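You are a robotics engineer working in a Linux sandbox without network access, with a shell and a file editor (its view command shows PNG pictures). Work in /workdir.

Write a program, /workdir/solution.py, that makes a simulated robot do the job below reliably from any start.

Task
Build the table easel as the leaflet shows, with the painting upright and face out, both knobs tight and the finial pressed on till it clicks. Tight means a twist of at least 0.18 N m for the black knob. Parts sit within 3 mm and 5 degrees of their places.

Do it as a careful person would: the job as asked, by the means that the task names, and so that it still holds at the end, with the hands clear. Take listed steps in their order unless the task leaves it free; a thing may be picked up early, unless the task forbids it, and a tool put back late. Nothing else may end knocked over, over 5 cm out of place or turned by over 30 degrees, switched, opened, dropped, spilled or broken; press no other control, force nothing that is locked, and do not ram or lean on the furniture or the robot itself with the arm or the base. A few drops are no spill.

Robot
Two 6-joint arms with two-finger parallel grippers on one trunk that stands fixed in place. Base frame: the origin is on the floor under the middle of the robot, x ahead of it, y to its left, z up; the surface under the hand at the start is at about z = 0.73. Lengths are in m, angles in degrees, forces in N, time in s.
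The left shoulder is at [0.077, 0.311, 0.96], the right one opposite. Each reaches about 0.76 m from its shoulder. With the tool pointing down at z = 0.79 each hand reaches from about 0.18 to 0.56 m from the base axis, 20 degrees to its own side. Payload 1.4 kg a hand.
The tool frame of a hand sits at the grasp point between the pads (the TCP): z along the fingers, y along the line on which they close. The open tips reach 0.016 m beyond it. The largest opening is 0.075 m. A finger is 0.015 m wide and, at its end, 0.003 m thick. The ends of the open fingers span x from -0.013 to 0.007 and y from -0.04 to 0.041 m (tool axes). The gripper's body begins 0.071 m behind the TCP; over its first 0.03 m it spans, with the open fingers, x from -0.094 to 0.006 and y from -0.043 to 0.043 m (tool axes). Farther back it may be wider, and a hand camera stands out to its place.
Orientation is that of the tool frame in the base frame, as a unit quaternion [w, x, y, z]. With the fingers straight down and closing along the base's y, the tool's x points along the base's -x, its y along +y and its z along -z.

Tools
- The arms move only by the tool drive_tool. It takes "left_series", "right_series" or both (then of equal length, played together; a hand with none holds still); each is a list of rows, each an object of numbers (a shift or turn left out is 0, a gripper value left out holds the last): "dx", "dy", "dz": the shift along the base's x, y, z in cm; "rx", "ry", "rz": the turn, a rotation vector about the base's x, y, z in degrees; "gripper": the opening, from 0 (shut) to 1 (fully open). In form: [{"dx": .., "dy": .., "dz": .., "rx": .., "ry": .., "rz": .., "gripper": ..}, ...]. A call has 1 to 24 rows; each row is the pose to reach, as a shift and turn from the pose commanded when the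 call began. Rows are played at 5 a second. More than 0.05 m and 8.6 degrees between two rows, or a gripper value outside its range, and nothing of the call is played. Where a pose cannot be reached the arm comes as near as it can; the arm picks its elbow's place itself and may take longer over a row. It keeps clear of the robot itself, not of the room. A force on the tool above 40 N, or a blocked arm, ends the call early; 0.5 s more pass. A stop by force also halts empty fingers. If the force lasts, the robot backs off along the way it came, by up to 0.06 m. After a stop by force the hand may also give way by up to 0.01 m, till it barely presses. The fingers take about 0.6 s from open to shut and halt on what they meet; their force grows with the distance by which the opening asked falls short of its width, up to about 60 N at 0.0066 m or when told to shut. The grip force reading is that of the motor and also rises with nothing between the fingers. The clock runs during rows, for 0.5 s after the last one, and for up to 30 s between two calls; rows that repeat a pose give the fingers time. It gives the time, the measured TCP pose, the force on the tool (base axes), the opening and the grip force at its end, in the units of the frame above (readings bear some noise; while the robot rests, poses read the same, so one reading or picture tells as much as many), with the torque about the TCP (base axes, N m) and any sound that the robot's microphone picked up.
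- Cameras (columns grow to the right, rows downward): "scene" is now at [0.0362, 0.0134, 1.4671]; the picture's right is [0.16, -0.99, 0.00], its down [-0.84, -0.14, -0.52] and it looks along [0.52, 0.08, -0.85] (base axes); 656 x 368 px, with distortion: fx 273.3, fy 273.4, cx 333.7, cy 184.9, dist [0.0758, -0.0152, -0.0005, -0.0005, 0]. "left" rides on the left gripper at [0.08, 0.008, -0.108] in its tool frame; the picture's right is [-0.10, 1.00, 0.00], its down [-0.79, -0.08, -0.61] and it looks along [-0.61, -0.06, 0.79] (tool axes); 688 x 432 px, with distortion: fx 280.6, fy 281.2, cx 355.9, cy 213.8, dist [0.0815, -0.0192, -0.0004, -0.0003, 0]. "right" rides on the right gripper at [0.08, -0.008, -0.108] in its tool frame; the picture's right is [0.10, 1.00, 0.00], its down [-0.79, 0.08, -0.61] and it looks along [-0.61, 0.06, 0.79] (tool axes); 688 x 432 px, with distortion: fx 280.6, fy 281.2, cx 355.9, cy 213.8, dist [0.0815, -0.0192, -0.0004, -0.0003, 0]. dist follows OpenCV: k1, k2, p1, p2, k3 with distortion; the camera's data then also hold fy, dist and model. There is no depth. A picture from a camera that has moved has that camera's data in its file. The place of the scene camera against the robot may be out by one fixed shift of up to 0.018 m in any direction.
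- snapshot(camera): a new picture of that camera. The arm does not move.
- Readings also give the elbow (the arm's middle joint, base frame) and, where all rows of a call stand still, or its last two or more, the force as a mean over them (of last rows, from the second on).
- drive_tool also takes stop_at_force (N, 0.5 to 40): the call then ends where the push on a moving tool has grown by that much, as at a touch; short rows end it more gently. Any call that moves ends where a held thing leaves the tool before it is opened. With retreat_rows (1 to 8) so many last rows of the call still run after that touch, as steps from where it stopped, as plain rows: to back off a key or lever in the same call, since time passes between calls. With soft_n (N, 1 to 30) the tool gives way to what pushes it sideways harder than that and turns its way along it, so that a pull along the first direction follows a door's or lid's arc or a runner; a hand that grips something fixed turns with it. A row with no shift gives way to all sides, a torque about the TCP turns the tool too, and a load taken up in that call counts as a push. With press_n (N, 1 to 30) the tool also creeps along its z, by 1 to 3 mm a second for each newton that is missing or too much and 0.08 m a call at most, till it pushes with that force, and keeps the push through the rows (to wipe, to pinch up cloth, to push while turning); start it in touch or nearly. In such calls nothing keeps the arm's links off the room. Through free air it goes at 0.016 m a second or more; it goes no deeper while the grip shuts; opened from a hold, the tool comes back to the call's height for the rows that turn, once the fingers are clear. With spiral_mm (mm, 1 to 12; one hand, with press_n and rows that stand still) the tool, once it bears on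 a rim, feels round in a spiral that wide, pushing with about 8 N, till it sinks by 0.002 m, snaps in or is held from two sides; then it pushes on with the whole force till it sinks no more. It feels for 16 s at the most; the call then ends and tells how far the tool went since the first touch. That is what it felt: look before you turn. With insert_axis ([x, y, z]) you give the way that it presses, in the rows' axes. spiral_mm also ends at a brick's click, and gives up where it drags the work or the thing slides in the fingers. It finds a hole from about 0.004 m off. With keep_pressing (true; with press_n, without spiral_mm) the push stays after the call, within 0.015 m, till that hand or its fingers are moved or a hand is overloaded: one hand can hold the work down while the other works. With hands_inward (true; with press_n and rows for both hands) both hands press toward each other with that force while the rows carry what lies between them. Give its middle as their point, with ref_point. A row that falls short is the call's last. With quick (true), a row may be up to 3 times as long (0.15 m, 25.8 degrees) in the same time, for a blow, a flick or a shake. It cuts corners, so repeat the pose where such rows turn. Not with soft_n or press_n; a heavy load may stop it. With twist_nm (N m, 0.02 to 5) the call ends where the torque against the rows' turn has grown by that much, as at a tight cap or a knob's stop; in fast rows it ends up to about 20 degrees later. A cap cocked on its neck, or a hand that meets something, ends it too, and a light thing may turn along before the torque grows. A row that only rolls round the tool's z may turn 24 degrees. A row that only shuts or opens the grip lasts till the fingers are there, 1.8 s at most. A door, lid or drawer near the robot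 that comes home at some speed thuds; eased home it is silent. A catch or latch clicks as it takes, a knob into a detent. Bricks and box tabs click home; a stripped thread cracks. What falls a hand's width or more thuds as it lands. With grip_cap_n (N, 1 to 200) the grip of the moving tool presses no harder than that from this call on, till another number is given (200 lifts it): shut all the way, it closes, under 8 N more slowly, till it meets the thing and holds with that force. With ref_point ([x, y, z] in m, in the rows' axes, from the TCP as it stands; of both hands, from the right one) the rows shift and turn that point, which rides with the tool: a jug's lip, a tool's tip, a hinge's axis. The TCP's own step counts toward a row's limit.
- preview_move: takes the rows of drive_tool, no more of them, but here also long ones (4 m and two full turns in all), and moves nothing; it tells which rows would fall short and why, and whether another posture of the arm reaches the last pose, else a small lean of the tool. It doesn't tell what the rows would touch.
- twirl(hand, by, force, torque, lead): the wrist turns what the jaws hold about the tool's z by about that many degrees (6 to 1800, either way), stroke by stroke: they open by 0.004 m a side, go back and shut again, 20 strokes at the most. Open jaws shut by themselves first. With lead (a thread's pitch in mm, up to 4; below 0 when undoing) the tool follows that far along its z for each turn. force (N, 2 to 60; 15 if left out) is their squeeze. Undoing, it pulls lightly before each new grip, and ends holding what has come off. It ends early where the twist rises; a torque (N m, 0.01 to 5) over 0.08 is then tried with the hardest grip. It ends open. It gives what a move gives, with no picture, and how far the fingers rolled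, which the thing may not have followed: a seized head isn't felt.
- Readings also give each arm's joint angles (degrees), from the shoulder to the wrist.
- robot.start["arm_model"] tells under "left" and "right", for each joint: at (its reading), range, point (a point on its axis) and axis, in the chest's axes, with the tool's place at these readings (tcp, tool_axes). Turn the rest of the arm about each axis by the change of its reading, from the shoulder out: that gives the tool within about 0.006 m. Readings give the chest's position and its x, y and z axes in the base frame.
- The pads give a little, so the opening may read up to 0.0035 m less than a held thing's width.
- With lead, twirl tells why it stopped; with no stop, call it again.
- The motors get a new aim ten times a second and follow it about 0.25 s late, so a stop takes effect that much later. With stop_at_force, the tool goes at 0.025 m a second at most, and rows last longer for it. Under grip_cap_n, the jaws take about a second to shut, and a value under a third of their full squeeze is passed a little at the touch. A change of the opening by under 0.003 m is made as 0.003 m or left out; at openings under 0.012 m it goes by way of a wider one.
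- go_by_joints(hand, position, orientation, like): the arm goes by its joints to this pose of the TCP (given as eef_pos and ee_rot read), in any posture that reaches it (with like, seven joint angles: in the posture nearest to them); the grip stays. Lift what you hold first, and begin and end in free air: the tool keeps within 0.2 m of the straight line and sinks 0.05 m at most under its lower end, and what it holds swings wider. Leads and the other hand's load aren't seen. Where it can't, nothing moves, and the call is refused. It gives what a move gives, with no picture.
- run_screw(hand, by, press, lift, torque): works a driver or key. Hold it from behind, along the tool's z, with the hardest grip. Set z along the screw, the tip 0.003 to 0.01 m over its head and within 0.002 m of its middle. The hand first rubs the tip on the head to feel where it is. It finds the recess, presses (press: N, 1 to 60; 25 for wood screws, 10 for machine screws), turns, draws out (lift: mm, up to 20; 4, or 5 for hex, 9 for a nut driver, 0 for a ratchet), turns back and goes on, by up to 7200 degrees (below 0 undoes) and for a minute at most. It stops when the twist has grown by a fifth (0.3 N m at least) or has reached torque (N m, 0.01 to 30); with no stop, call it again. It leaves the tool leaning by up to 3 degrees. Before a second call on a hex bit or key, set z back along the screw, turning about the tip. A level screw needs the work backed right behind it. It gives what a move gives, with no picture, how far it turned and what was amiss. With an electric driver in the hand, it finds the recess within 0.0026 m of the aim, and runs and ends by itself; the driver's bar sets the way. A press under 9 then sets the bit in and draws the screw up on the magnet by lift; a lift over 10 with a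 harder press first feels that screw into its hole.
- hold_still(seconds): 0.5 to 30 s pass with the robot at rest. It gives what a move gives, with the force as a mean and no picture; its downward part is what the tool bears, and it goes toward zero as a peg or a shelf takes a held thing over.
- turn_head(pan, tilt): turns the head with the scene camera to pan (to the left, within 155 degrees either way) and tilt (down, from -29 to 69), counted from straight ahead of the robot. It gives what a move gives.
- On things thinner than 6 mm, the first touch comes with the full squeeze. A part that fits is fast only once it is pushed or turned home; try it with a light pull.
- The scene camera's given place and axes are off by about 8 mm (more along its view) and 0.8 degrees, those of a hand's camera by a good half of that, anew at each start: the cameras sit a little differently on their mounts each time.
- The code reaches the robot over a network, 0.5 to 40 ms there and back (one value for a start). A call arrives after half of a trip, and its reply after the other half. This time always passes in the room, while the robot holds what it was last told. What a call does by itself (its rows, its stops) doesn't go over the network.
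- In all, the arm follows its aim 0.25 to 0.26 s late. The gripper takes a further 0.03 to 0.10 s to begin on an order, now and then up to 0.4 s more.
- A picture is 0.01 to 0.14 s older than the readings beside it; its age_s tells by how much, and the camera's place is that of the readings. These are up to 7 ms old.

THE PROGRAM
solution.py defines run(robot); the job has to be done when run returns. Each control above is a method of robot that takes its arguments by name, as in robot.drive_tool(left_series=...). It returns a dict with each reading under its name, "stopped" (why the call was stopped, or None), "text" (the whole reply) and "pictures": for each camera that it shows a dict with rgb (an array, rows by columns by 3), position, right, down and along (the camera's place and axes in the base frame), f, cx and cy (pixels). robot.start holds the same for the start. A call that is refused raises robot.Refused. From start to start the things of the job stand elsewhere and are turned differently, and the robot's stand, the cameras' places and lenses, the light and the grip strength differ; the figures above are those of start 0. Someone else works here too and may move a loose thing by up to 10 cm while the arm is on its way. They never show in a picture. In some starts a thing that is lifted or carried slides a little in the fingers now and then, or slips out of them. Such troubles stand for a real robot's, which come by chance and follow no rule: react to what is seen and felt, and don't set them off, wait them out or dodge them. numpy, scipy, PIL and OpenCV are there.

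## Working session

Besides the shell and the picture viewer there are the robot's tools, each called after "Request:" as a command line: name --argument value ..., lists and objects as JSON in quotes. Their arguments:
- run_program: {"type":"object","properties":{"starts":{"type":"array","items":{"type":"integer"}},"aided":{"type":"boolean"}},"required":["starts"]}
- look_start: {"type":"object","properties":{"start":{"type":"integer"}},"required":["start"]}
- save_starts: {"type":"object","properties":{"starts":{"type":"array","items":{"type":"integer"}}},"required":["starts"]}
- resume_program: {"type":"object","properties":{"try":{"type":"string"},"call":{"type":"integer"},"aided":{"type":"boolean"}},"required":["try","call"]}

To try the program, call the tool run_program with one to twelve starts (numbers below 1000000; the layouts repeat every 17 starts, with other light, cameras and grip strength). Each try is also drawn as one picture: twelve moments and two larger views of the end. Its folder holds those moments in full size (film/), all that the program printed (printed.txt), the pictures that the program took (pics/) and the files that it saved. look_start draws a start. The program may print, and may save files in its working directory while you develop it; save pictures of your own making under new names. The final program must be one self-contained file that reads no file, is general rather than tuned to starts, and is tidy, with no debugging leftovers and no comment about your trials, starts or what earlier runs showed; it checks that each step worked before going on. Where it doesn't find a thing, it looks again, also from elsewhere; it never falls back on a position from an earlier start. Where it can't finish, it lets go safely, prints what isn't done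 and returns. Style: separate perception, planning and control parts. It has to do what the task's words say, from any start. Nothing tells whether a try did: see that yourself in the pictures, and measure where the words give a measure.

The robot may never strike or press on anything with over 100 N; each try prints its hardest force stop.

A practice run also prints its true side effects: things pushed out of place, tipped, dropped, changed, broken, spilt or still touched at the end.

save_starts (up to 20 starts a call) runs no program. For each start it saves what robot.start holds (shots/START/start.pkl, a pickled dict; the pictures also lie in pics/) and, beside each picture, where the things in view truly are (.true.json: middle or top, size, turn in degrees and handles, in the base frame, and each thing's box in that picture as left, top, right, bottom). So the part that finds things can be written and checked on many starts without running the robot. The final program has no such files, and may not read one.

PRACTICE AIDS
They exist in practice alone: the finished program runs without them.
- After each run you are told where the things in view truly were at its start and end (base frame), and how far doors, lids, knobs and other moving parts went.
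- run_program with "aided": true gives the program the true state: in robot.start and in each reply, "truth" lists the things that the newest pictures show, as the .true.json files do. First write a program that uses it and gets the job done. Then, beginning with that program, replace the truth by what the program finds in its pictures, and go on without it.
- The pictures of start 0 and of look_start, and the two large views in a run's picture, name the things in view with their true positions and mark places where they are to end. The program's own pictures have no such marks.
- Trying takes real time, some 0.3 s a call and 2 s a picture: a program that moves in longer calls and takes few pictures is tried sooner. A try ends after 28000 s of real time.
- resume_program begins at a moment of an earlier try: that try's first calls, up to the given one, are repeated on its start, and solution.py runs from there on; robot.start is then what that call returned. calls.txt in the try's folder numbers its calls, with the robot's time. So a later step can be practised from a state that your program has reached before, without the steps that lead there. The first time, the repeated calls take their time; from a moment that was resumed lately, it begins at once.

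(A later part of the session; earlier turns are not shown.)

```bash
cd /workdir; ls dev dev/src; wc -l dev/src/*.py; ls runs
```

```text
dev:
__pycache__
arm0.py
armfit.py
armfit2.py
ba0.py
ba1.py
ba2.py
ba3.py
ba_015_start0.pkl
ba_017_start4.pkl
build.py
dbg1.py
dbg2.py
devtail.py
dimfit.py
dimfit2.py
exp1.py
fit.pkl
fr2.py
fr3.py
fr4.py
fric.py
gauge.py
gripfit.py
gripfit2.py
gripviews.json
kin.py
kin0.py
leaf.py
lib.py
lk.py
lz.py
models0.py
mv.py
plan_grip.py
plan_views.py
plan_views2.py
r1.py
r2.py
r3.py
reach.py
replay0.py
replay1.py
rt1.py
sfm.py
sfm_008_start0.pkl
sheet.py
site1.py
site2.py
site3.py
src
src_019
t1.py
t2.py
tools.py
tr.py
util.py
views.json
zoom.py

dev/src:
a_geometry.py
b_shapes.py
c1_parts.py
c2_robot.py
c3_steps.py
d_edges.py
e_colours.py
f1_world.py
f2_view.py
h_space.py
i_motion.py
j_routes.py
j_site.py
k_rig.py
l_skills.py
m_fitting.py
   128 dev/src/a_geometry.py
   162 dev/src/b_shapes.py
   168 dev/src/c1_parts.py
   166 dev/src/c2_robot.py
    46 dev/src/c3_steps.py
   248 dev/src/d_edges.py
     2 dev/src/e_colours.py
   250 dev/src/f1_world.py
   255 dev/src/f2_view.py
    85 dev/src/h_space.py
   154 dev/src/i_motion.py
   237 dev/src/j_routes.py
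    86 dev/src/j_site.py
   134 dev/src/k_rig.py
   142 dev/src/l_skills.py
   351 dev/src/m_fitting.py
  2614 total
002_start0
003_start0
004_start0
005_start0
005_start1
006_start0
007_start0
008_start0
009_start0
009_start1
010_start1
011_start0
012_start0
013_start0
014_start0
015_start0
016_start0
017_start4
018_start1
018_start2
019_start1
019_start6
019_start7
020_start1
020_start2
020_start7
021_start1
021_start11
021_start7
021_start9
```

```bash
cd /workdir/dev; cat src/k_rig.py src/l_skills.py
```

```text
# ======================================================================
# Control, part 1: moving the soft arms, and keeping the belief up to date
# ======================================================================

STIFFNESS = np.array([80, 80, 80, 10, 10, 10.0])
FRICTION = np.array([0.3, 0.3, 0.45, 0.75, 0.75, 0.78]) * DEG
FRICTION_PER_NM = np.array([0, 0.125, 0.11, 0.3, 0.8, 0]) * DEG
DROOP = np.array([-0.05, 0.2, -0.3, 0.1, 0, -0.1]) * DEG
ROWS_PER_CALL = 24
ROW_SHIFT, ROW_TURN = 0.047, 8.2 * DEG


def eased(rows):
    """Fractions of a way that takes that many rows at full speed, with a soft start and stop."""
    k = np.arange(max(2, math.ceil(rows + 2.1)))
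    speed = np.minimum(np.minimum(k + 0.6, k[::-1] + 0.4), 2.5)
    return np.cumsum(speed) / speed.sum()


def rows_between(tools, shift_per_row, turn_per_row):
    """How many rows each step along a series of poses takes."""
    steps = inverse(tools[:-1]) @ tools[1:]
    return np.maximum(np.linalg.norm(steps[:, :3, 3], axis=1) / shift_per_row,
                      Rotation.from_matrix(steps[:, :3, :3]).magnitude() / turn_per_row)


def directions(start, postures):
    """For each posture of a series, which way (-1 to 1) each joint is going."""
    way, ways = np.zeros(6), []
    for step in np.diff(np.r_[[start], postures], axis=0):
        way = np.clip(way + step / (0.15 * DEG), -1, 1)
        ways.append(way)
    return np.array(ways)


class Rig:
    """Sends the robot's calls. Each command leads its joint by the friction, which is learnt on the way."""

    def __init__(self, robot, world):
        self.robot, self.world = robot, world
        self.trim = {hand: np.zeros((2, 6)) for hand in world.hands.values()}
        self.clicks = 0
        self.take_in(robot.start)
        self.aim = {hand: hand.q for hand in world.hands.values()}
        self.adrift = set()

    def take_in(self, reply):
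        for name, hand in self.world.hands.items():
            q = joints_for(name, from_quaternion(reply[f"{name}_ee_rot"], reply[f"{name}_eef_pos"]))
            moved = np.zeros(6) if hand.q is None else q - hand.q
            self.world.arm_moved(hand, q, np.clip(hand.came_from + moved / (0.12 * DEG), -1, 1))
            hand.opening = reply[f"{name}_grip_width"]
        self.reply = reply
        self.clicks += bool(re.search("heard.*(snap|click)", reply["text"]))

    def lead(self, hand, postures, ways):
        torques = gravity_torques(hand.name, postures, hand.load)
        sag = (torques - gravity_torques(hand.name, postures)) / STIFFNESS
        up, down = self.trim[hand]
        return ways * (FRICTION + FRICTION_PER_NM * np.abs(torques) + (up - down) / 2) + DROOP + (up + down) / 2 - sag

    def send(self, hand, aims, opening=None, **options):
        """Plays a series of joint commands, in as many rows and calls as it takes."""
        aims = np.r_[[self.aim[hand]], aims]
        counts = rows_between(tool_at(hand.name, aims), ROW_SHIFT, ROW_TURN).astype(int) + 1
        aims = np.concatenate([np.linspace(a, b, n + 1)[1:] for a, b, n in zip(aims, aims[1:], counts)])
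        for part in np.array_split(aims, math.ceil(len(aims) / ROWS_PER_CALL)):
            start, tools = tool_at(hand.name, self.aim[hand]), tool_at(hand.name, part)
            turns = Rotation.from_matrix(tools[:, :3, :3] @ start[:3, :3].T).as_rotvec(degrees=True)
            rows = [dict(zip(("dx", "dy", "dz", "rx", "ry", "rz"), row))
                    for row in np.c_[(tools[:, :3, 3] - start[:3, 3]) * 100, turns].tolist()]
            if opening is not None:
                rows[0]["gripper"] = float(np.clip(opening / FULL_OPENING, 0, 1))
            self.take_in(self.robot.drive_tool(**{f"{hand.name}_series": rows}, **options))
            self.aim[hand] = part[-1]
            if self.reply["stopped"]:
                self.aim = {arm: arm.q for arm in self.aim}
                self.adrift = set(self.aim)
                held = self.world.held_by(hand)
                if held and "left the tool" in self.reply["stopped"]:
                    raise Missing(held, "slipped out of the fingers")
                raise Stopped(f"the {hand.name} arm was stopped: {self.reply['stopped']}")

    def follow(self, hand, postures, push=None, free=True, **options):
        """Goes through the postures; `push` is a force and a torque (tool axes) to bear on something meanwhile."""
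        if not np.all(np.isfinite(postures)):
            raise Setback(f"the {hand.name} arm cannot reach that far")
        play, start = hand.local[3], hand.q
        ways = directions(start + hand.came_from * play, postures)
        came_from = np.where(np.abs(ways) > 0.9, ways, hand.came_from)
        postures = postures - came_from * play
        postures, ways = np.r_[[start], postures, postures[-1:]], np.r_[0.7 * ways[1:2], ways, ways[-1:]]
        aims = postures + self.lead(hand, postures, ways)
        if push is not None:
            aims += np.outer(np.minimum(np.arange(len(aims)) / 3, 1), jacobian(hand.name, postures[-1]).T @ push / STIFFNESS)
        self.send(hand, aims, **options)
        moved = (np.abs(hand.q - start) > 0.25 * DEG) & (np.abs(ways[-1]) > 0.9)
        hand.came_from = np.where(moved, ways[-1], hand.came_from)
        miss = postures[-1] - hand.q
        TRACE.append(("move", hand.name, start, postures, aims, hand.q, free, self.reply))  # DEV
        if free:
            lesson = 0.35 * np.clip(miss, -0.7 * DEG, 0.7 * DEG) * np.array([ways[-1] > 0.9, ways[-1] < -0.9])
            self.trim[hand] = np.clip(self.trim[hand] + lesson, -0.8 * DEG, 0.8 * DEG)

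    def travel(self, hand, path, opening=None):
        """Goes straight from posture to posture."""
        postures = []
        for a, b in zip(np.r_[[hand.q], path], path):
            fine = np.linspace(a, b, 21)
            rows = np.r_[0, np.cumsum(np.maximum(rows_between(tool_at(hand.name, fine), 0.04, 7 * DEG), np.abs(b - a).max() / (180 * DEG)))]
            postures += [a + t * (b - a) for t in np.interp(eased(rows[-1]) * rows[-1], rows, np.linspace(0, 1, 21))]
        self.follow(hand, np.array(postures), opening=opening)

    def line(self, hand, goal, speed=0.05, via=(), **options):
        """Takes the tool straight to a pose, maybe by way of others."""
        corners, tools = [hand.pose, *via, goal], []
        for a, b, rows in zip(corners, corners[1:], rows_between(np.array(corners), speed / 5, 4 * DEG)):
            tools += [blend(a, b, t) for t in eased(rows)]
        self.follow(hand, hand.joints_to_reach(np.array(tools)), **options)

    def resync(self, hand):
        """Makes the commanded pose known again after a stop. The arm must be in free air."""
        T = tool_at(hand.name, hand.q)
        x, y, z, w = Rotation.from_matrix(T[:3, :3]).as_quat()
        self.aim[hand] = hand.q
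        self.take_in(self.robot.go_by_joints(hand=hand.name, position=T[:3, 3].tolist(), orientation=[w, x, y, z],
                                             like=list(self.reply[f"{hand.name}_joint angles"])))
        self.adrift.discard(hand)

    def grip(self, hand, opening):
        self.send(hand, [self.aim[hand]], opening)

    def picture(self, name):
        return Picture(self.robot.snapshot(camera=name)["pictures"][name])
# ======================================================================
# Control, part 2: looking, taking, passing and putting down
# ======================================================================

class Handling:
    def __init__(self, world, rig, planner):
        self.world, self.rig, self.planner = world, rig, planner

    def go(self, hand, posture, opening=None):
        """Takes a hand to a posture; the other arm makes room if it has to."""
        other = self.world.other(hand)
        gap = self.planner.clearance(hand, posture, Space(arm_shapes(other.frames, other.opening)), table=False)
        path = self.planner.path(hand, posture) if gap > LEEWAY or self.world.held_by(other) else None
        if path is None and not self.world.held_by(other):
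            self.park(other)
            path = self.planner.path(hand, posture)
        if path is None:
            raise Setback(f"the {hand.name} arm has no free way")
        self.rig.travel(hand, path, opening)
        self.shake(hand)

    def park(self, hand):
        """Takes a hand out of the way, after the other one if that blocks it."""
        for mover in (hand, self.world.other(hand), hand):
            if np.abs(hand.q - PARKED).max() < 5 * DEG:
                return
            path = self.planner.path(mover, PARKED)
            if path is not None:
                self.rig.travel(mover, path)
                self.shake(mover)

    def shake(self, hand, shift_mm=0.3, turn_deg=0.5):
        """What a hand holds may have shifted a little in its fingers."""
        thing = self.world.held_by(hand)
        if thing:
            self.world.loosen(thing, thing.slipping(shift_mm, turn_deg))

    def close_on(self, hand, thing, tool, width):
        """Grips a part that lies between the fingers, which centre it and square it up."""
        off = step_between(hand.pose, thing.pose @ tool) * (1, 0, 1, 0, 1, 0)
        self.rig.grip(hand, max(0.0, width - thing.kind.squeeze))
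        note("  grip", hand.opening, width, self.rig.reply[hand.name + "_finger_force"])  # DEV
        if not -4.5 * MM < hand.opening - width < 2.5 * MM:
            self.open_and_withdraw(hand, width + 5 * MM)
            raise Missing(thing)
        self.world.put(thing, hand.pose @ nudge(off) @ inverse(tool), np.zeros((6, 6)), hand, hand)
        self.shake(hand, 0.9, 1.6)
        thing.place, thing.width, thing.fast, hand.load = None, width, False, thing.kind.mass

    def stir(self, thing):
        """Whatever lies near a part that is taken or put down may shift a little."""
        for other in self.world.things:
            if other.known and other.parent is None and np.linalg.norm(other.middle - thing.middle) < other.shape.radius + thing.shape.radius:
                self.world.loosen(other, 0.3 ** 2 * other.surprises)

    def look(self, hand, wanted=()):
        """Takes a picture with a hand's camera; tells whether all the wanted things are where they are believed to be."""
        view = View(self.world, self.rig.picture(hand.name), hand.camera)
        TRACE.append(("look", hand.name, dump(self.world), [self.world.things.index(t) for t in wanted], self.rig.robot.count))  # DEV
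        before = [inverse(view.pose) @ t.pose for t in wanted]  # DEV
        if self.world.doubt(hand.camera, hand)[1, 1] > (0.4 * MM) ** 2:
            view.match_fingers()
        near = [thing for thing in self.world.things
                if thing.known and np.linalg.norm(thing.middle - view.pose[:3, 3]) < 0.4 + thing.shape.radius]
        found = view.check(near)
        note("  look", hand.name, "#%d" % self.rig.robot.count, len(found), "bad:", [t.kind.name for t in found if not found[t]], [(t.kind.name, found.get(t) and round(float(found[t]), 2), six(step_between(b, inverse(view.pose) @ t.pose))) for t, b in zip(wanted, before)])  # DEV
        return all(found.get(thing) for thing in wanted)

    def reach(self, hand, goal):
        """Takes the tool along its own axis to a pose; backs off and comes again if it lands too far off."""
        aim = goal
        for tolerance in (1.5 * MM, 2 * MM, 2.5 * MM, math.inf):
            self.rig.line(hand, aim, 0.04)
            miss = step_between(goal, hand.pose)[:3]
            note("  reach", six(step_between(goal, hand.pose)))  # DEV
            if np.linalg.norm(miss * (1, 0.6, 1)) < tolerance:
                break
            aim = aim @ shift(*np.clip(-0.4 * miss, -MM, MM))
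            self.rig.line(hand, goal @ shift(z=-16 * MM))

    def take(self, hand, thing, grasp):
        """Takes a part from where it rests, or from the other hand."""
        giver, tool, width = thing.holder, grasp.tool[0], grasp.width[0]
        self.go(hand, hand.joints_to_reach(thing.pose @ tool @ shift(z=-BACK_OFF)), width + TAKING_SLACK)
        for back in (BACK_OFF, 0.6 * BACK_OFF):
            if not giver:
                self.world.loosen(thing, on_a_level(thing.pose, 0.7, 0.5, 0.3, 0.5))
            if not self.look(hand, [thing]):
                raise Missing(thing)
            self.rig.line(hand, thing.pose @ tool @ shift(z=0.4 * BACK_OFF - back))
        self.reach(hand, thing.pose @ tool)
        held_before = thing.width
        self.close_on(hand, thing, tool, width)
        if giver:
            self.open_and_withdraw(giver, held_before)
        else:
            self.stir(thing)
            self.rig.line(hand, shift(*resting(thing.pose, thing.kind).clear) @ hand.pose)
        self.look(hand, [thing])

    def open_and_withdraw(self, hand, width):
        self.rig.grip(hand, width + LEAVING_SLACK)
        hand.load = 0.0
        self.rig.line(hand, self.planner.way_out(hand, BACK_OFF))

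    def pass_over(self, thing, route):
        giver = thing.holder
        self.go(giver, giver.joints_to_reach(route.pose @ inverse(thing.local)))
        self.look(giver, [thing])
        self.take(self.world.other(giver), thing, route.next_grasp)

    def put_down(self, thing, spot):
        hand = thing.holder
        self.go(hand, hand.joints_to_reach(shift(z=0.03) @ spot @ inverse(thing.local)))
        self.look(hand, [thing])
        self.rig.line(hand, shift(z=8 * MM) @ spot @ inverse(thing.local))
        self.rig.line(hand, shift(z=-2.5 * MM) @ spot @ inverse(thing.local), 0.02, free=False)
        off = step_between(pose(None, thing.middle), pose(None, thing.middle) @ pose(thing.pose[:3, :3] @ spot[:3, :3].T))
        x, y, _ = thing.middle - apply(spot, thing.shape.middle)
        T = shift(x, y) @ spot @ turn(spot[2, :3] * off[5])
        note("  put down", six(step_between(T, thing.pose)))  # DEV
        self.stir(thing)
        self.world.put(thing, T, on_a_level(T, 2, 2, 0.5, 0.3))
        self.open_and_withdraw(hand, thing.width)
        if not self.look(hand, [thing]):
            raise Missing(thing)

    def bring(self, thing, goal):
        """Gets the part into a hand that can put it at the goal; gives the look-alike pose that it will have there."""
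        for _ in range(7):
            _, route = self.planner.easiest([thing], goal)
            note(" route", thing.kind.name, "%.1f" % route.cost, route.hand.name, route.then, (route.grasp.tool[0, :3, 3] * 1e3).round(), route.grasp.tool[0, :3, 2].round(2), route.grasp.tool[0, :3, 1].round(2), route.pose[:3, 3].round(3))  # DEV
            if not thing.holder:
                self.park(self.world.other(route.hand))
                self.take(route.hand, thing, route.grasp)
            elif route.then == "other hand":
                self.pass_over(thing, route)
            elif route.then == "table":
                self.put_down(thing, route.pose)
            else:
                return route.pose
        raise Setback(f"no way was found to hold the {thing.kind.name} right")
```

```bash
cd /workdir/dev; cat src/m_fitting.py; cat src/c3_steps.py
```

```text
# ======================================================================
# Control, part 3: fitting a held part into its place
# ======================================================================

HOVER = 6 * MM


class Fitting:
    """One step of the leaflet, from the moment at which a hand holds the part the right way."""

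    tap = 0.0

    def __init__(self, handling, step, thing, hand=None):
        self.handling, self.world, self.rig, self.planner = handling, handling.world, handling.rig, handling.planner
        self.step, self.thing, self.hand = step, thing, hand or thing.holder
        self.watcher = self.world.other(self.hand)
        self.base = self.world.one("base")
        self.hosts = [self.world.at(host) for host in step.hosts]
        self.marks = step.tips

    @property
    def grasp(self):
        return inverse(self.thing.local)

    def part_at(self, height):
        """Where the part belongs at that height over its place, as its hosts now stand."""
        poses = np.array([host.pose @ inverse(host.place.place) @ self.step.lifted(height) for host in self.hosts])
        if len(poses) == 1:
            return poses[0]
        ends = transform_each(poses, self.step.tips)
        return frame(poses[:, :3, 2].sum(0), ends[1] - ends[0], ends.mean(0)) @ shift(*-self.step.tips.mean(0))

    def tool_at(self, height, spin=0.0):
        return self.part_at(height) @ turn_z(spin) @ self.grasp

    @property
    def out(self):
        return unit(self.part_at(1.0)[:3, 3] - self.part_at(0.0)[:3, 3])

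    @property
    def height(self):
        return np.max((apply(self.thing.pose, self.step.tips) - apply(self.part_at(0), self.step.tips)) @ self.out)

    @property
    def offsets(self):
        """How far each mark on the part is beside its way."""
        off = apply(self.thing.pose, self.marks) - apply(self.part_at(self.height), self.marks)
        return off - np.outer(off @ self.out, self.out)

    def report(self, tag):  # DEV
        R = self.world.at(STEPS[0]).pose[:3, :3] @ EASEL[:3, :3]  # DEV
        note("  %s height %.1f off" % (tag, self.height * 1e3), (self.offsets @ R * 1e3).round(1).tolist(), "rot", (R.T @ self.thing.pose[:3, :3] @ step_between(self.part_at(0), self.thing.pose)[3:] / DEG).round(1), "sd %.2f" % (self.doubt_measure()(self.world.cov) * 1e3), "F", self.rig.reply[self.hand.name + "_wrist_force"], "base", (self.base.pose[:2, 3] * 1e3).round(), round(heading(self.base.pose) / DEG))  # DEV

    def doubt_measure(self):
        """A function that tells from a covariance how well the marks are known against the hosts."""
        slopes = np.concatenate([
            self.world.slope(self.thing, host, frame(self.out, (0.6, 0.7, 0.4), mark))[:3] * [[1], [1], [0.5]]
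            for host, mark in zip(itertools.cycle(self.hosts), apply(self.thing.pose, self.marks))])
        return lambda covariance: math.sqrt(np.trace(slopes @ covariance @ slopes.T) / len(self.marks))

    def glance(self):
        """Looks with each camera that can tell something from where it is."""
        nodes, doubt = [self.thing] + self.hosts, self.doubt_measure()
        for hand in (self.hand, self.watcher):
            if doubt(View(self.world, hand.lens, hand.camera).promise(nodes)) < 0.85 * doubt(self.world.cov):
                self.handling.look(hand, nodes)
        self.report("seen")  # DEV

    def sweep(self):
        """Some poses that the working hand goes through."""
        return [self.tool_at(0) @ shift(z=-BACK_OFF), self.tool_at(0), self.tool_at(self.step.travel / 2)]

    def inspect(self, enough):
        """Takes the other hand round till its pictures show the part well enough against its hosts."""
        nodes, doubt = [self.thing] + self.hosts, self.doubt_measure()
        sweep = [pair for frames in self.hand.frames_for(np.array(self.sweep())) if np.all(np.isfinite(frames))
                 for pair in arm_shapes(frames, self.hand.opening)]
        for _ in range(3):
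            if doubt(self.world.cov) < enough:
                break
            focus = apply(self.thing.pose, self.marks).mean(0)
            posture, left = self.planner.best_outlook(self.watcher, nodes, focus, doubt, self.planner.space(arm=self.hand, more=sweep))
            note("  outlook %.2f -> %.2f" % (doubt(self.world.cov) * 1e3, left * 1e3))  # DEV
            if left > doubt(self.world.cov) or posture is self.watcher.q:
                break
            self.handling.go(self.watcher, posture)
            self.handling.look(self.watcher, nodes)
            self.report("seen")  # DEV

    def push_of(self, force):
        """The force and torque at the tool that push the part along its way."""
        along = -self.hand.pose[:3, :3].T @ self.out * force
        return np.r_[along, np.cross(apply(inverse(self.grasp), self.step.tips).mean(0), along)]

    def move(self, height, speed=0.025, force=0.0, free=False):
        """Leads the part along its way. A slanted wrist gives way to one side under a push, unless it is told the force."""
        astray = not free and np.linalg.norm(self.offsets, axis=1).max() > 1.5 * MM and self.height < self.step.travel
        self.rig.line(self.hand, self.tool_at(height), speed, [self.tool_at(self.height + 0.5 * MM)] * int(astray),
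                      push=self.push_of(force), free=free)
        self.report("move to %.1f:" % (height * 1e3))  # DEV

    def review(self, enough=math.inf):
        """Looks again after a touch: the part may sit otherwise in the fingers, and the base may have shifted."""
        self.handling.shake(self.hand, 0.45, 0.7)
        self.world.loosen(self.base, on_a_level(self.base.pose, 0.3, 0.2))
        self.glance()
        self.inspect(enough)

    def approach(self):
        travel = self.step.travel
        self.handling.go(self.hand, self.hand.joints_to_reach(self.tool_at(travel + STAND_OFF)))
        self.move(travel + 2 * HOVER, free=True)
        self.glance()
        self.inspect(0.45 * MM)

    def enter(self, depth):
        """Taps till the part goes in."""
        travel = self.step.travel
        for _ in range(10):
            self.move(travel + HOVER, free=True)
            for deeper in (0, 5 * MM, 10 * MM):
                self.move(travel - depth - deeper, force=self.tap)
                self.review()
                if self.height < travel - 0.6 * depth:
                    return
                self.inspect(0.6 * MM)
                if self.height > travel - 0.8 * MM or np.abs(self.offsets).max() > 2.5 * MM:
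                    break
            self.move(travel + 2 * HOVER, free=True)
        raise Setback(f"the {self.step.name} does not go in")

    def work_in(self, force):
        """Rocks a part that binds about its tips, pushing it on a little; then eases off."""
        start = self.height
        pivot = frame(self.step.out, (0.6, 0.7, 0.4), apply(self.step.lifted(0), self.step.tips).mean(0))
        pivot = inverse(self.step.lifted(0)) @ pivot
        lean = min(2.5 * DEG, 2.5 * MM / np.linalg.norm(self.grasp[:3, 3] - pivot[:3, 3]))
        tools = [self.part_at(start - 3 * MM * t) @ pivot @ turn(lean * math.sin(math.pi * t) * (X * math.cos(a) + Y * math.sin(a)))
                 @ inverse(pivot) @ self.grasp for t, a in zip(np.linspace(0, 1, 20), np.arange(20) * 50 * DEG)]
        self.rig.follow(self.hand, self.hand.joints_to_reach(np.array(tools)), self.push_of(force), free=False)
        self.report("worked %d" % force)  # DEV
        self.move(self.height)

    def slide_home(self):
        self.move(-2 * MM, 0.05)
        for force in (3, 5, 5, 8, 8, 12, 12, 16, 16, 0):
            self.review(1.0 * MM)
            if self.height < 1.2 * MM:
                return
            before = self.height
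            self.work_in(force)
            if before - self.height > 2 * MM and self.height > 3 * MM:
                self.move(-2 * MM, 0.03)
        raise Setback(f"the {self.step.name} does not go home")

    def leave_at(self, height, covariance):
        """From now on the part counts as a piece of the easel."""
        T = self.part_at(height) @ inverse(self.step.lifted(0)) @ self.step.place
        self.world.put(self.thing, T, covariance, self.base, self.base)
        self.thing.place = self.step

    def let_go(self, height=0.0):
        self.leave_at(height, spread(1.5, 0.7))
        self.handling.open_and_withdraw(self.hand, self.thing.width)
        for hand in (self.hand, self.watcher):
            self.handling.look(hand, [self.thing])
        note("  placed", six(step_between(self.base.pose @ EASEL @ self.step.place, self.thing.pose)))  # DEV

    def run(self):
        self.approach()
        self.enter(min(7 * MM, self.step.travel))
        self.slide_home()
        self.let_go()


class Pegging(Fitting):
    """A peg has no stop, so it is slid to its depth by eye. It pivots between the pads easily, and then it binds."""

    tap = 0.5

    def __init__(self, *arguments):
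        super().__init__(*arguments)
        self.marks = np.r_[self.step.tips, -0.7 * self.step.tips]

    def regrip(self):
        """Lets the peg find its own line in the hole, and takes it anew."""
        grasp = self.grasp
        self.leave_at(self.height, spread((0.8, 0.8, 1.0), 2.5))
        self.rig.grip(self.hand, self.thing.width + LEAVING_SLACK)
        self.glance()
        self.inspect(0.7 * MM)
        self.rig.line(self.hand, self.part_at(self.height) @ grasp, 0.02, free=False)
        self.handling.close_on(self.hand, self.thing, grasp, self.thing.width)
        self.report("regripped")  # DEV

    def slide_home(self):
        stalls = 0
        for _ in range(14):
            before = self.height
            way = np.clip(-before, -10 * MM, 4 * MM)
            self.move(before + way, 0.015, force=-np.clip(way / (6 * MM), -1.0, 1.0))
            self.review(0.8 * MM)
            if abs(self.height) < 1.0 * MM:
                return
            stalls = stalls + 1 if (self.height - before) / way < 0.35 else 0
            if stalls >= 2 and self.height < self.step.travel - 7 * MM:
                self.regrip()
                stalls = 0
        raise Setback(f"the {self.step.name} does not come to its depth")


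class Pressing(Fitting):
    """The finial is pushed on till it clicks."""

    def run(self):
        clicks = self.rig.clicks
        self.approach()
        self.enter(4 * MM)
        for force in (3, 3, 8, 14, 19, 23, 27, 31, 35):
            height = self.height
            self.move(max(height - 5 * MM, -MM), 0.003, force)
            self.move(min(height, max(self.height, 0.0)))
            self.review()
            truth_report(self.rig.robot, self.world, "finial")  # DEV
            if self.rig.clicks > clicks:
                self.let_go()
                self.thing.fast = True
                return
        raise Setback("the finial does not click")


# ======================================================================
# Control, part 4: screwing the knobs on
# ======================================================================

THREAD_PITCH = 1.0 * MM
SPIN_STEP = 7.5 * DEG


class Turning(Fitting):
    """Strokes about a stud's axis, along which the tool need not lie."""

    def spins(self):
        """The longest clockwise series of spins that the arm can go through."""
        spins = -np.arange(96) * SPIN_STEP
        postures = self.hand.joints_to_reach(np.array([self.tool_at(self.step.travel / 2, spin) for spin in spins]))
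        good = joint_room(postures) > 7 * DEG
        balls = arm_balls(self.hand.frames_at(postures[good]), hand_balls(self.thing.width + TAKING_SLACK))
        good[good] = self.planner.space(without=self.thing).clearance(balls) > 3 * MM
        runs = [list(run) for is_good, run in itertools.groupby(range(len(spins)), good.item) if is_good]
        if max(map(len, runs), default=0) < 5:
            raise Setback(f"the {self.hand.name} hand has no room to turn the {self.step.name}")
        return spins[max(runs, key=len)[:26]]

    def sweep(self):
        return [self.tool_at(self.step.travel / 2, spin) for spin in self.spins()[::-3]] + super().sweep()

    def stroke(self, start, end, height, per_row=SPIN_STEP, **options):
        tools = [self.tool_at(height, start + t * (end - start)) for t in eased(abs(end - start) / per_row)]
        self.rig.follow(self.hand, self.hand.joints_to_reach(np.array(tools)), free=False, **options)
        note("  stroke %d" % ((end - start) / DEG), six(step_between(self.part_at(height) @ turn_z(end), self.hand.pose @ inverse(self.grasp))), "T %.2f" % self.torque, self.hand.opening)  # DEV

    @property
    def torque(self):
        """How hard the knob holds against the hand, with the arm's own friction."""
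        return np.dot(self.rig.reply[f"{self.hand.name}_torque"], self.out)


class Threading(Turning):
    """Sets a knob on its stud and gives it a first stroke, so that it stays there."""

    def run(self):
        self.world.relabel(self.thing, turn_z(-self.spins()[0]))
        self.approach()
        travel, end = self.step.travel, self.spins()[-1] - self.spins()[0]
        for _ in range(6):
            self.move(travel + HOVER, free=True)
            self.move(travel - 4 * MM, force=0.5)
            self.review(0.5 * MM)
            if np.abs(self.offsets).max() < 2.5 * MM:
                self.stroke(0, end, travel - 3.5 * MM, 6 * DEG, push=self.push_of(1.0))
                self.review(0.5 * MM)
                if self.height < travel - 1.1 * MM and np.abs(self.offsets).max() < 1.5 * MM:
                    return self.let_go(self.height)
                self.stroke(end, 0, travel - 2 * MM)
            self.move(travel + 2 * HOVER, free=True)
        raise Setback(f"the {self.step.name} does not take the thread")


class Tightening(Turning):
    """Turns a knob that sits on its stud till it is tight."""

    def __init__(self, handling, step, thing):
        hand, self.chosen = handling.planner.best_turner(thing)
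        super().__init__(handling, step, thing, hand)

    @property
    def grasp(self):
        return self.chosen

    @property
    def spin(self):
        return heading(inverse(self.part_at(0)) @ self.hand.pose @ inverse(self.grasp))

    def turn_on(self, start, end, per_row):
        """One stroke with the knob gripped; tells whether it met with resistance."""
        try:
            self.stroke(start, end, self.height - 0.5 * MM, per_row, opening=0.0, twist_nm=0.3)
        except Stopped as stop:
            note("  ", stop, "T %.2f" % self.torque, self.rig.reply["text"][:200])  # DEV
            return True
        if abs(self.hand.opening - self.thing.width) > 4 * MM:
            raise Setback(f"the fingers slid off the {self.step.name}")
        self.thing.local = self.thing.local @ shift(z=THREAD_PITCH * (end - start) / (2 * math.pi))
        self.world.loosen(self.thing, spread((0.2, 0.2, 0.15), 0.2))
        return self.torque > 0.45

    def is_tight(self):
        """Turns on a little, slowly: the knob must hold against that far harder than the arm's friction does."""
        torques = []
        for _ in range(3):
            self.stroke(self.spin, self.spin - 4 * DEG, self.height, 1.5 * DEG)
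            torques.append(self.torque)
            if max(torques) > 0.48:
                return True
        return False

    def run(self):
        spins, open_wide = self.spins(), self.thing.width + TAKING_SLACK
        entries = np.array([self.tool_at(self.height, spin) @ shift(z=-BACK_OFF) for spin in spins])
        entry = np.argmax(joint_room(self.hand.rough_joints(entries)))
        note("spins", spins[[0, -1]] / DEG, self.hand.name, "tilt", angle_between(self.grasp[:3, 2], -Z) / DEG, self.grasp[:3, 3] * 1e3)  # DEV
        self.handling.park(self.watcher)
        self.handling.go(self.hand, self.hand.joints_to_reach(entries[entry]), open_wide)
        self.glance()
        self.rig.line(self.hand, self.tool_at(self.height, spins[entry]))
        for count in range(int(8 * 2 * math.pi / (spins[0] - spins[-1]))):
            self.stroke(spins.mean() + wrap(self.spin - spins.mean()), spins[0], self.height, opening=open_wide)
            if count % 3 == 0:
                self.review()
                truth_report(self.rig.robot, self.world, "knob")  # DEV
            if self.turn_on(spins[0], spins[-1], SPIN_STEP if self.height > 1.2 * MM else 4.5 * DEG) and self.is_tight():
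                self.handling.open_and_withdraw(self.hand, self.thing.width + 5 * MM)
                self.world.loosen(self.base, self.base.surprises)
                self.review()
                self.thing.fast = True
                return
        raise Setback(f"the {self.step.name} does not come tight")


FITTINGS = {"peg": Pegging, "knob": Threading, "finial": Pressing}
# ======================================================================
# The leaflet: which part goes where, in the easel's axes
# ======================================================================

@dataclass(eq=False)
class Step:
    """A part comes from direction `out`; its `tips` meet the `hosts`, and `travel` later it is let go at `release`."""
    name: str
    kind: Kind
    place: np.ndarray
    hosts: tuple = ()
    travel: float = 0.0
    tips: np.ndarray = None
    out: np.ndarray = None
    release: np.ndarray = None

    def lifted(self, height):
        return shift(*self.out * height) @ (self.place if self.release is None else self.release)


def leaflet():
    steps = [Step("base", KINDS["base"], inverse(EASEL))]

    def add(name, place, hosts, travel, tips=((0, 0, 0),), out=Z):
        steps.append(Step(name, KINDS[name.split()[-1]], place, tuple(hosts), travel * MM, np.multiply(tips, MM), out))
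        return steps[-1]

    sides = {"left": -PITCH, "right": PITCH}
    mast = add("mast", at_mm(z=-32), steps[:1], 32)
    uprights = [add(f"{side} upright", at_mm(x, 0, -32), steps[:1], 32) for side, x in sides.items()]
    for (side, x), upright in zip(sides.items(), uprights):
        add(f"{side} peg", at_mm(x, 0, 22) @ turn_x(-90 * DEG), [upright], 32, [(0, 0, 24)], -Y)
    ledge = add("ledge", at_mm(z=27), uprights, 193, [(x, 0, 0) for x in sides.values()])
    painting = add("painting", at_mm(0, -16, 41), [ledge], 7, [(-85, -8, 0), (85, -8, 0)])
    painting.release = at_mm(0, -25, 41) @ turn_x(10 * DEG) @ at_mm(0, 8, 0)
    add("holder", at_mm(z=151), [mast], 69)
    add("rail", at_mm(z=194), uprights, 31, [(x, 0, -7) for x in sides.values()])
    for (side, x), upright in zip(sides.items(), uprights):
        add(f"{side} collar", at_mm(x, 0, 205.5), [upright], 17, [(0, 0, -4.5)])
    for (side, x), upright in zip(sides.items(), uprights):
        add(f"{side} knob", at_mm(x, 0, 210), [upright], 8)
    add("finial", at_mm(z=209), [mast], 11)
    return steps


STEPS = leaflet()
```

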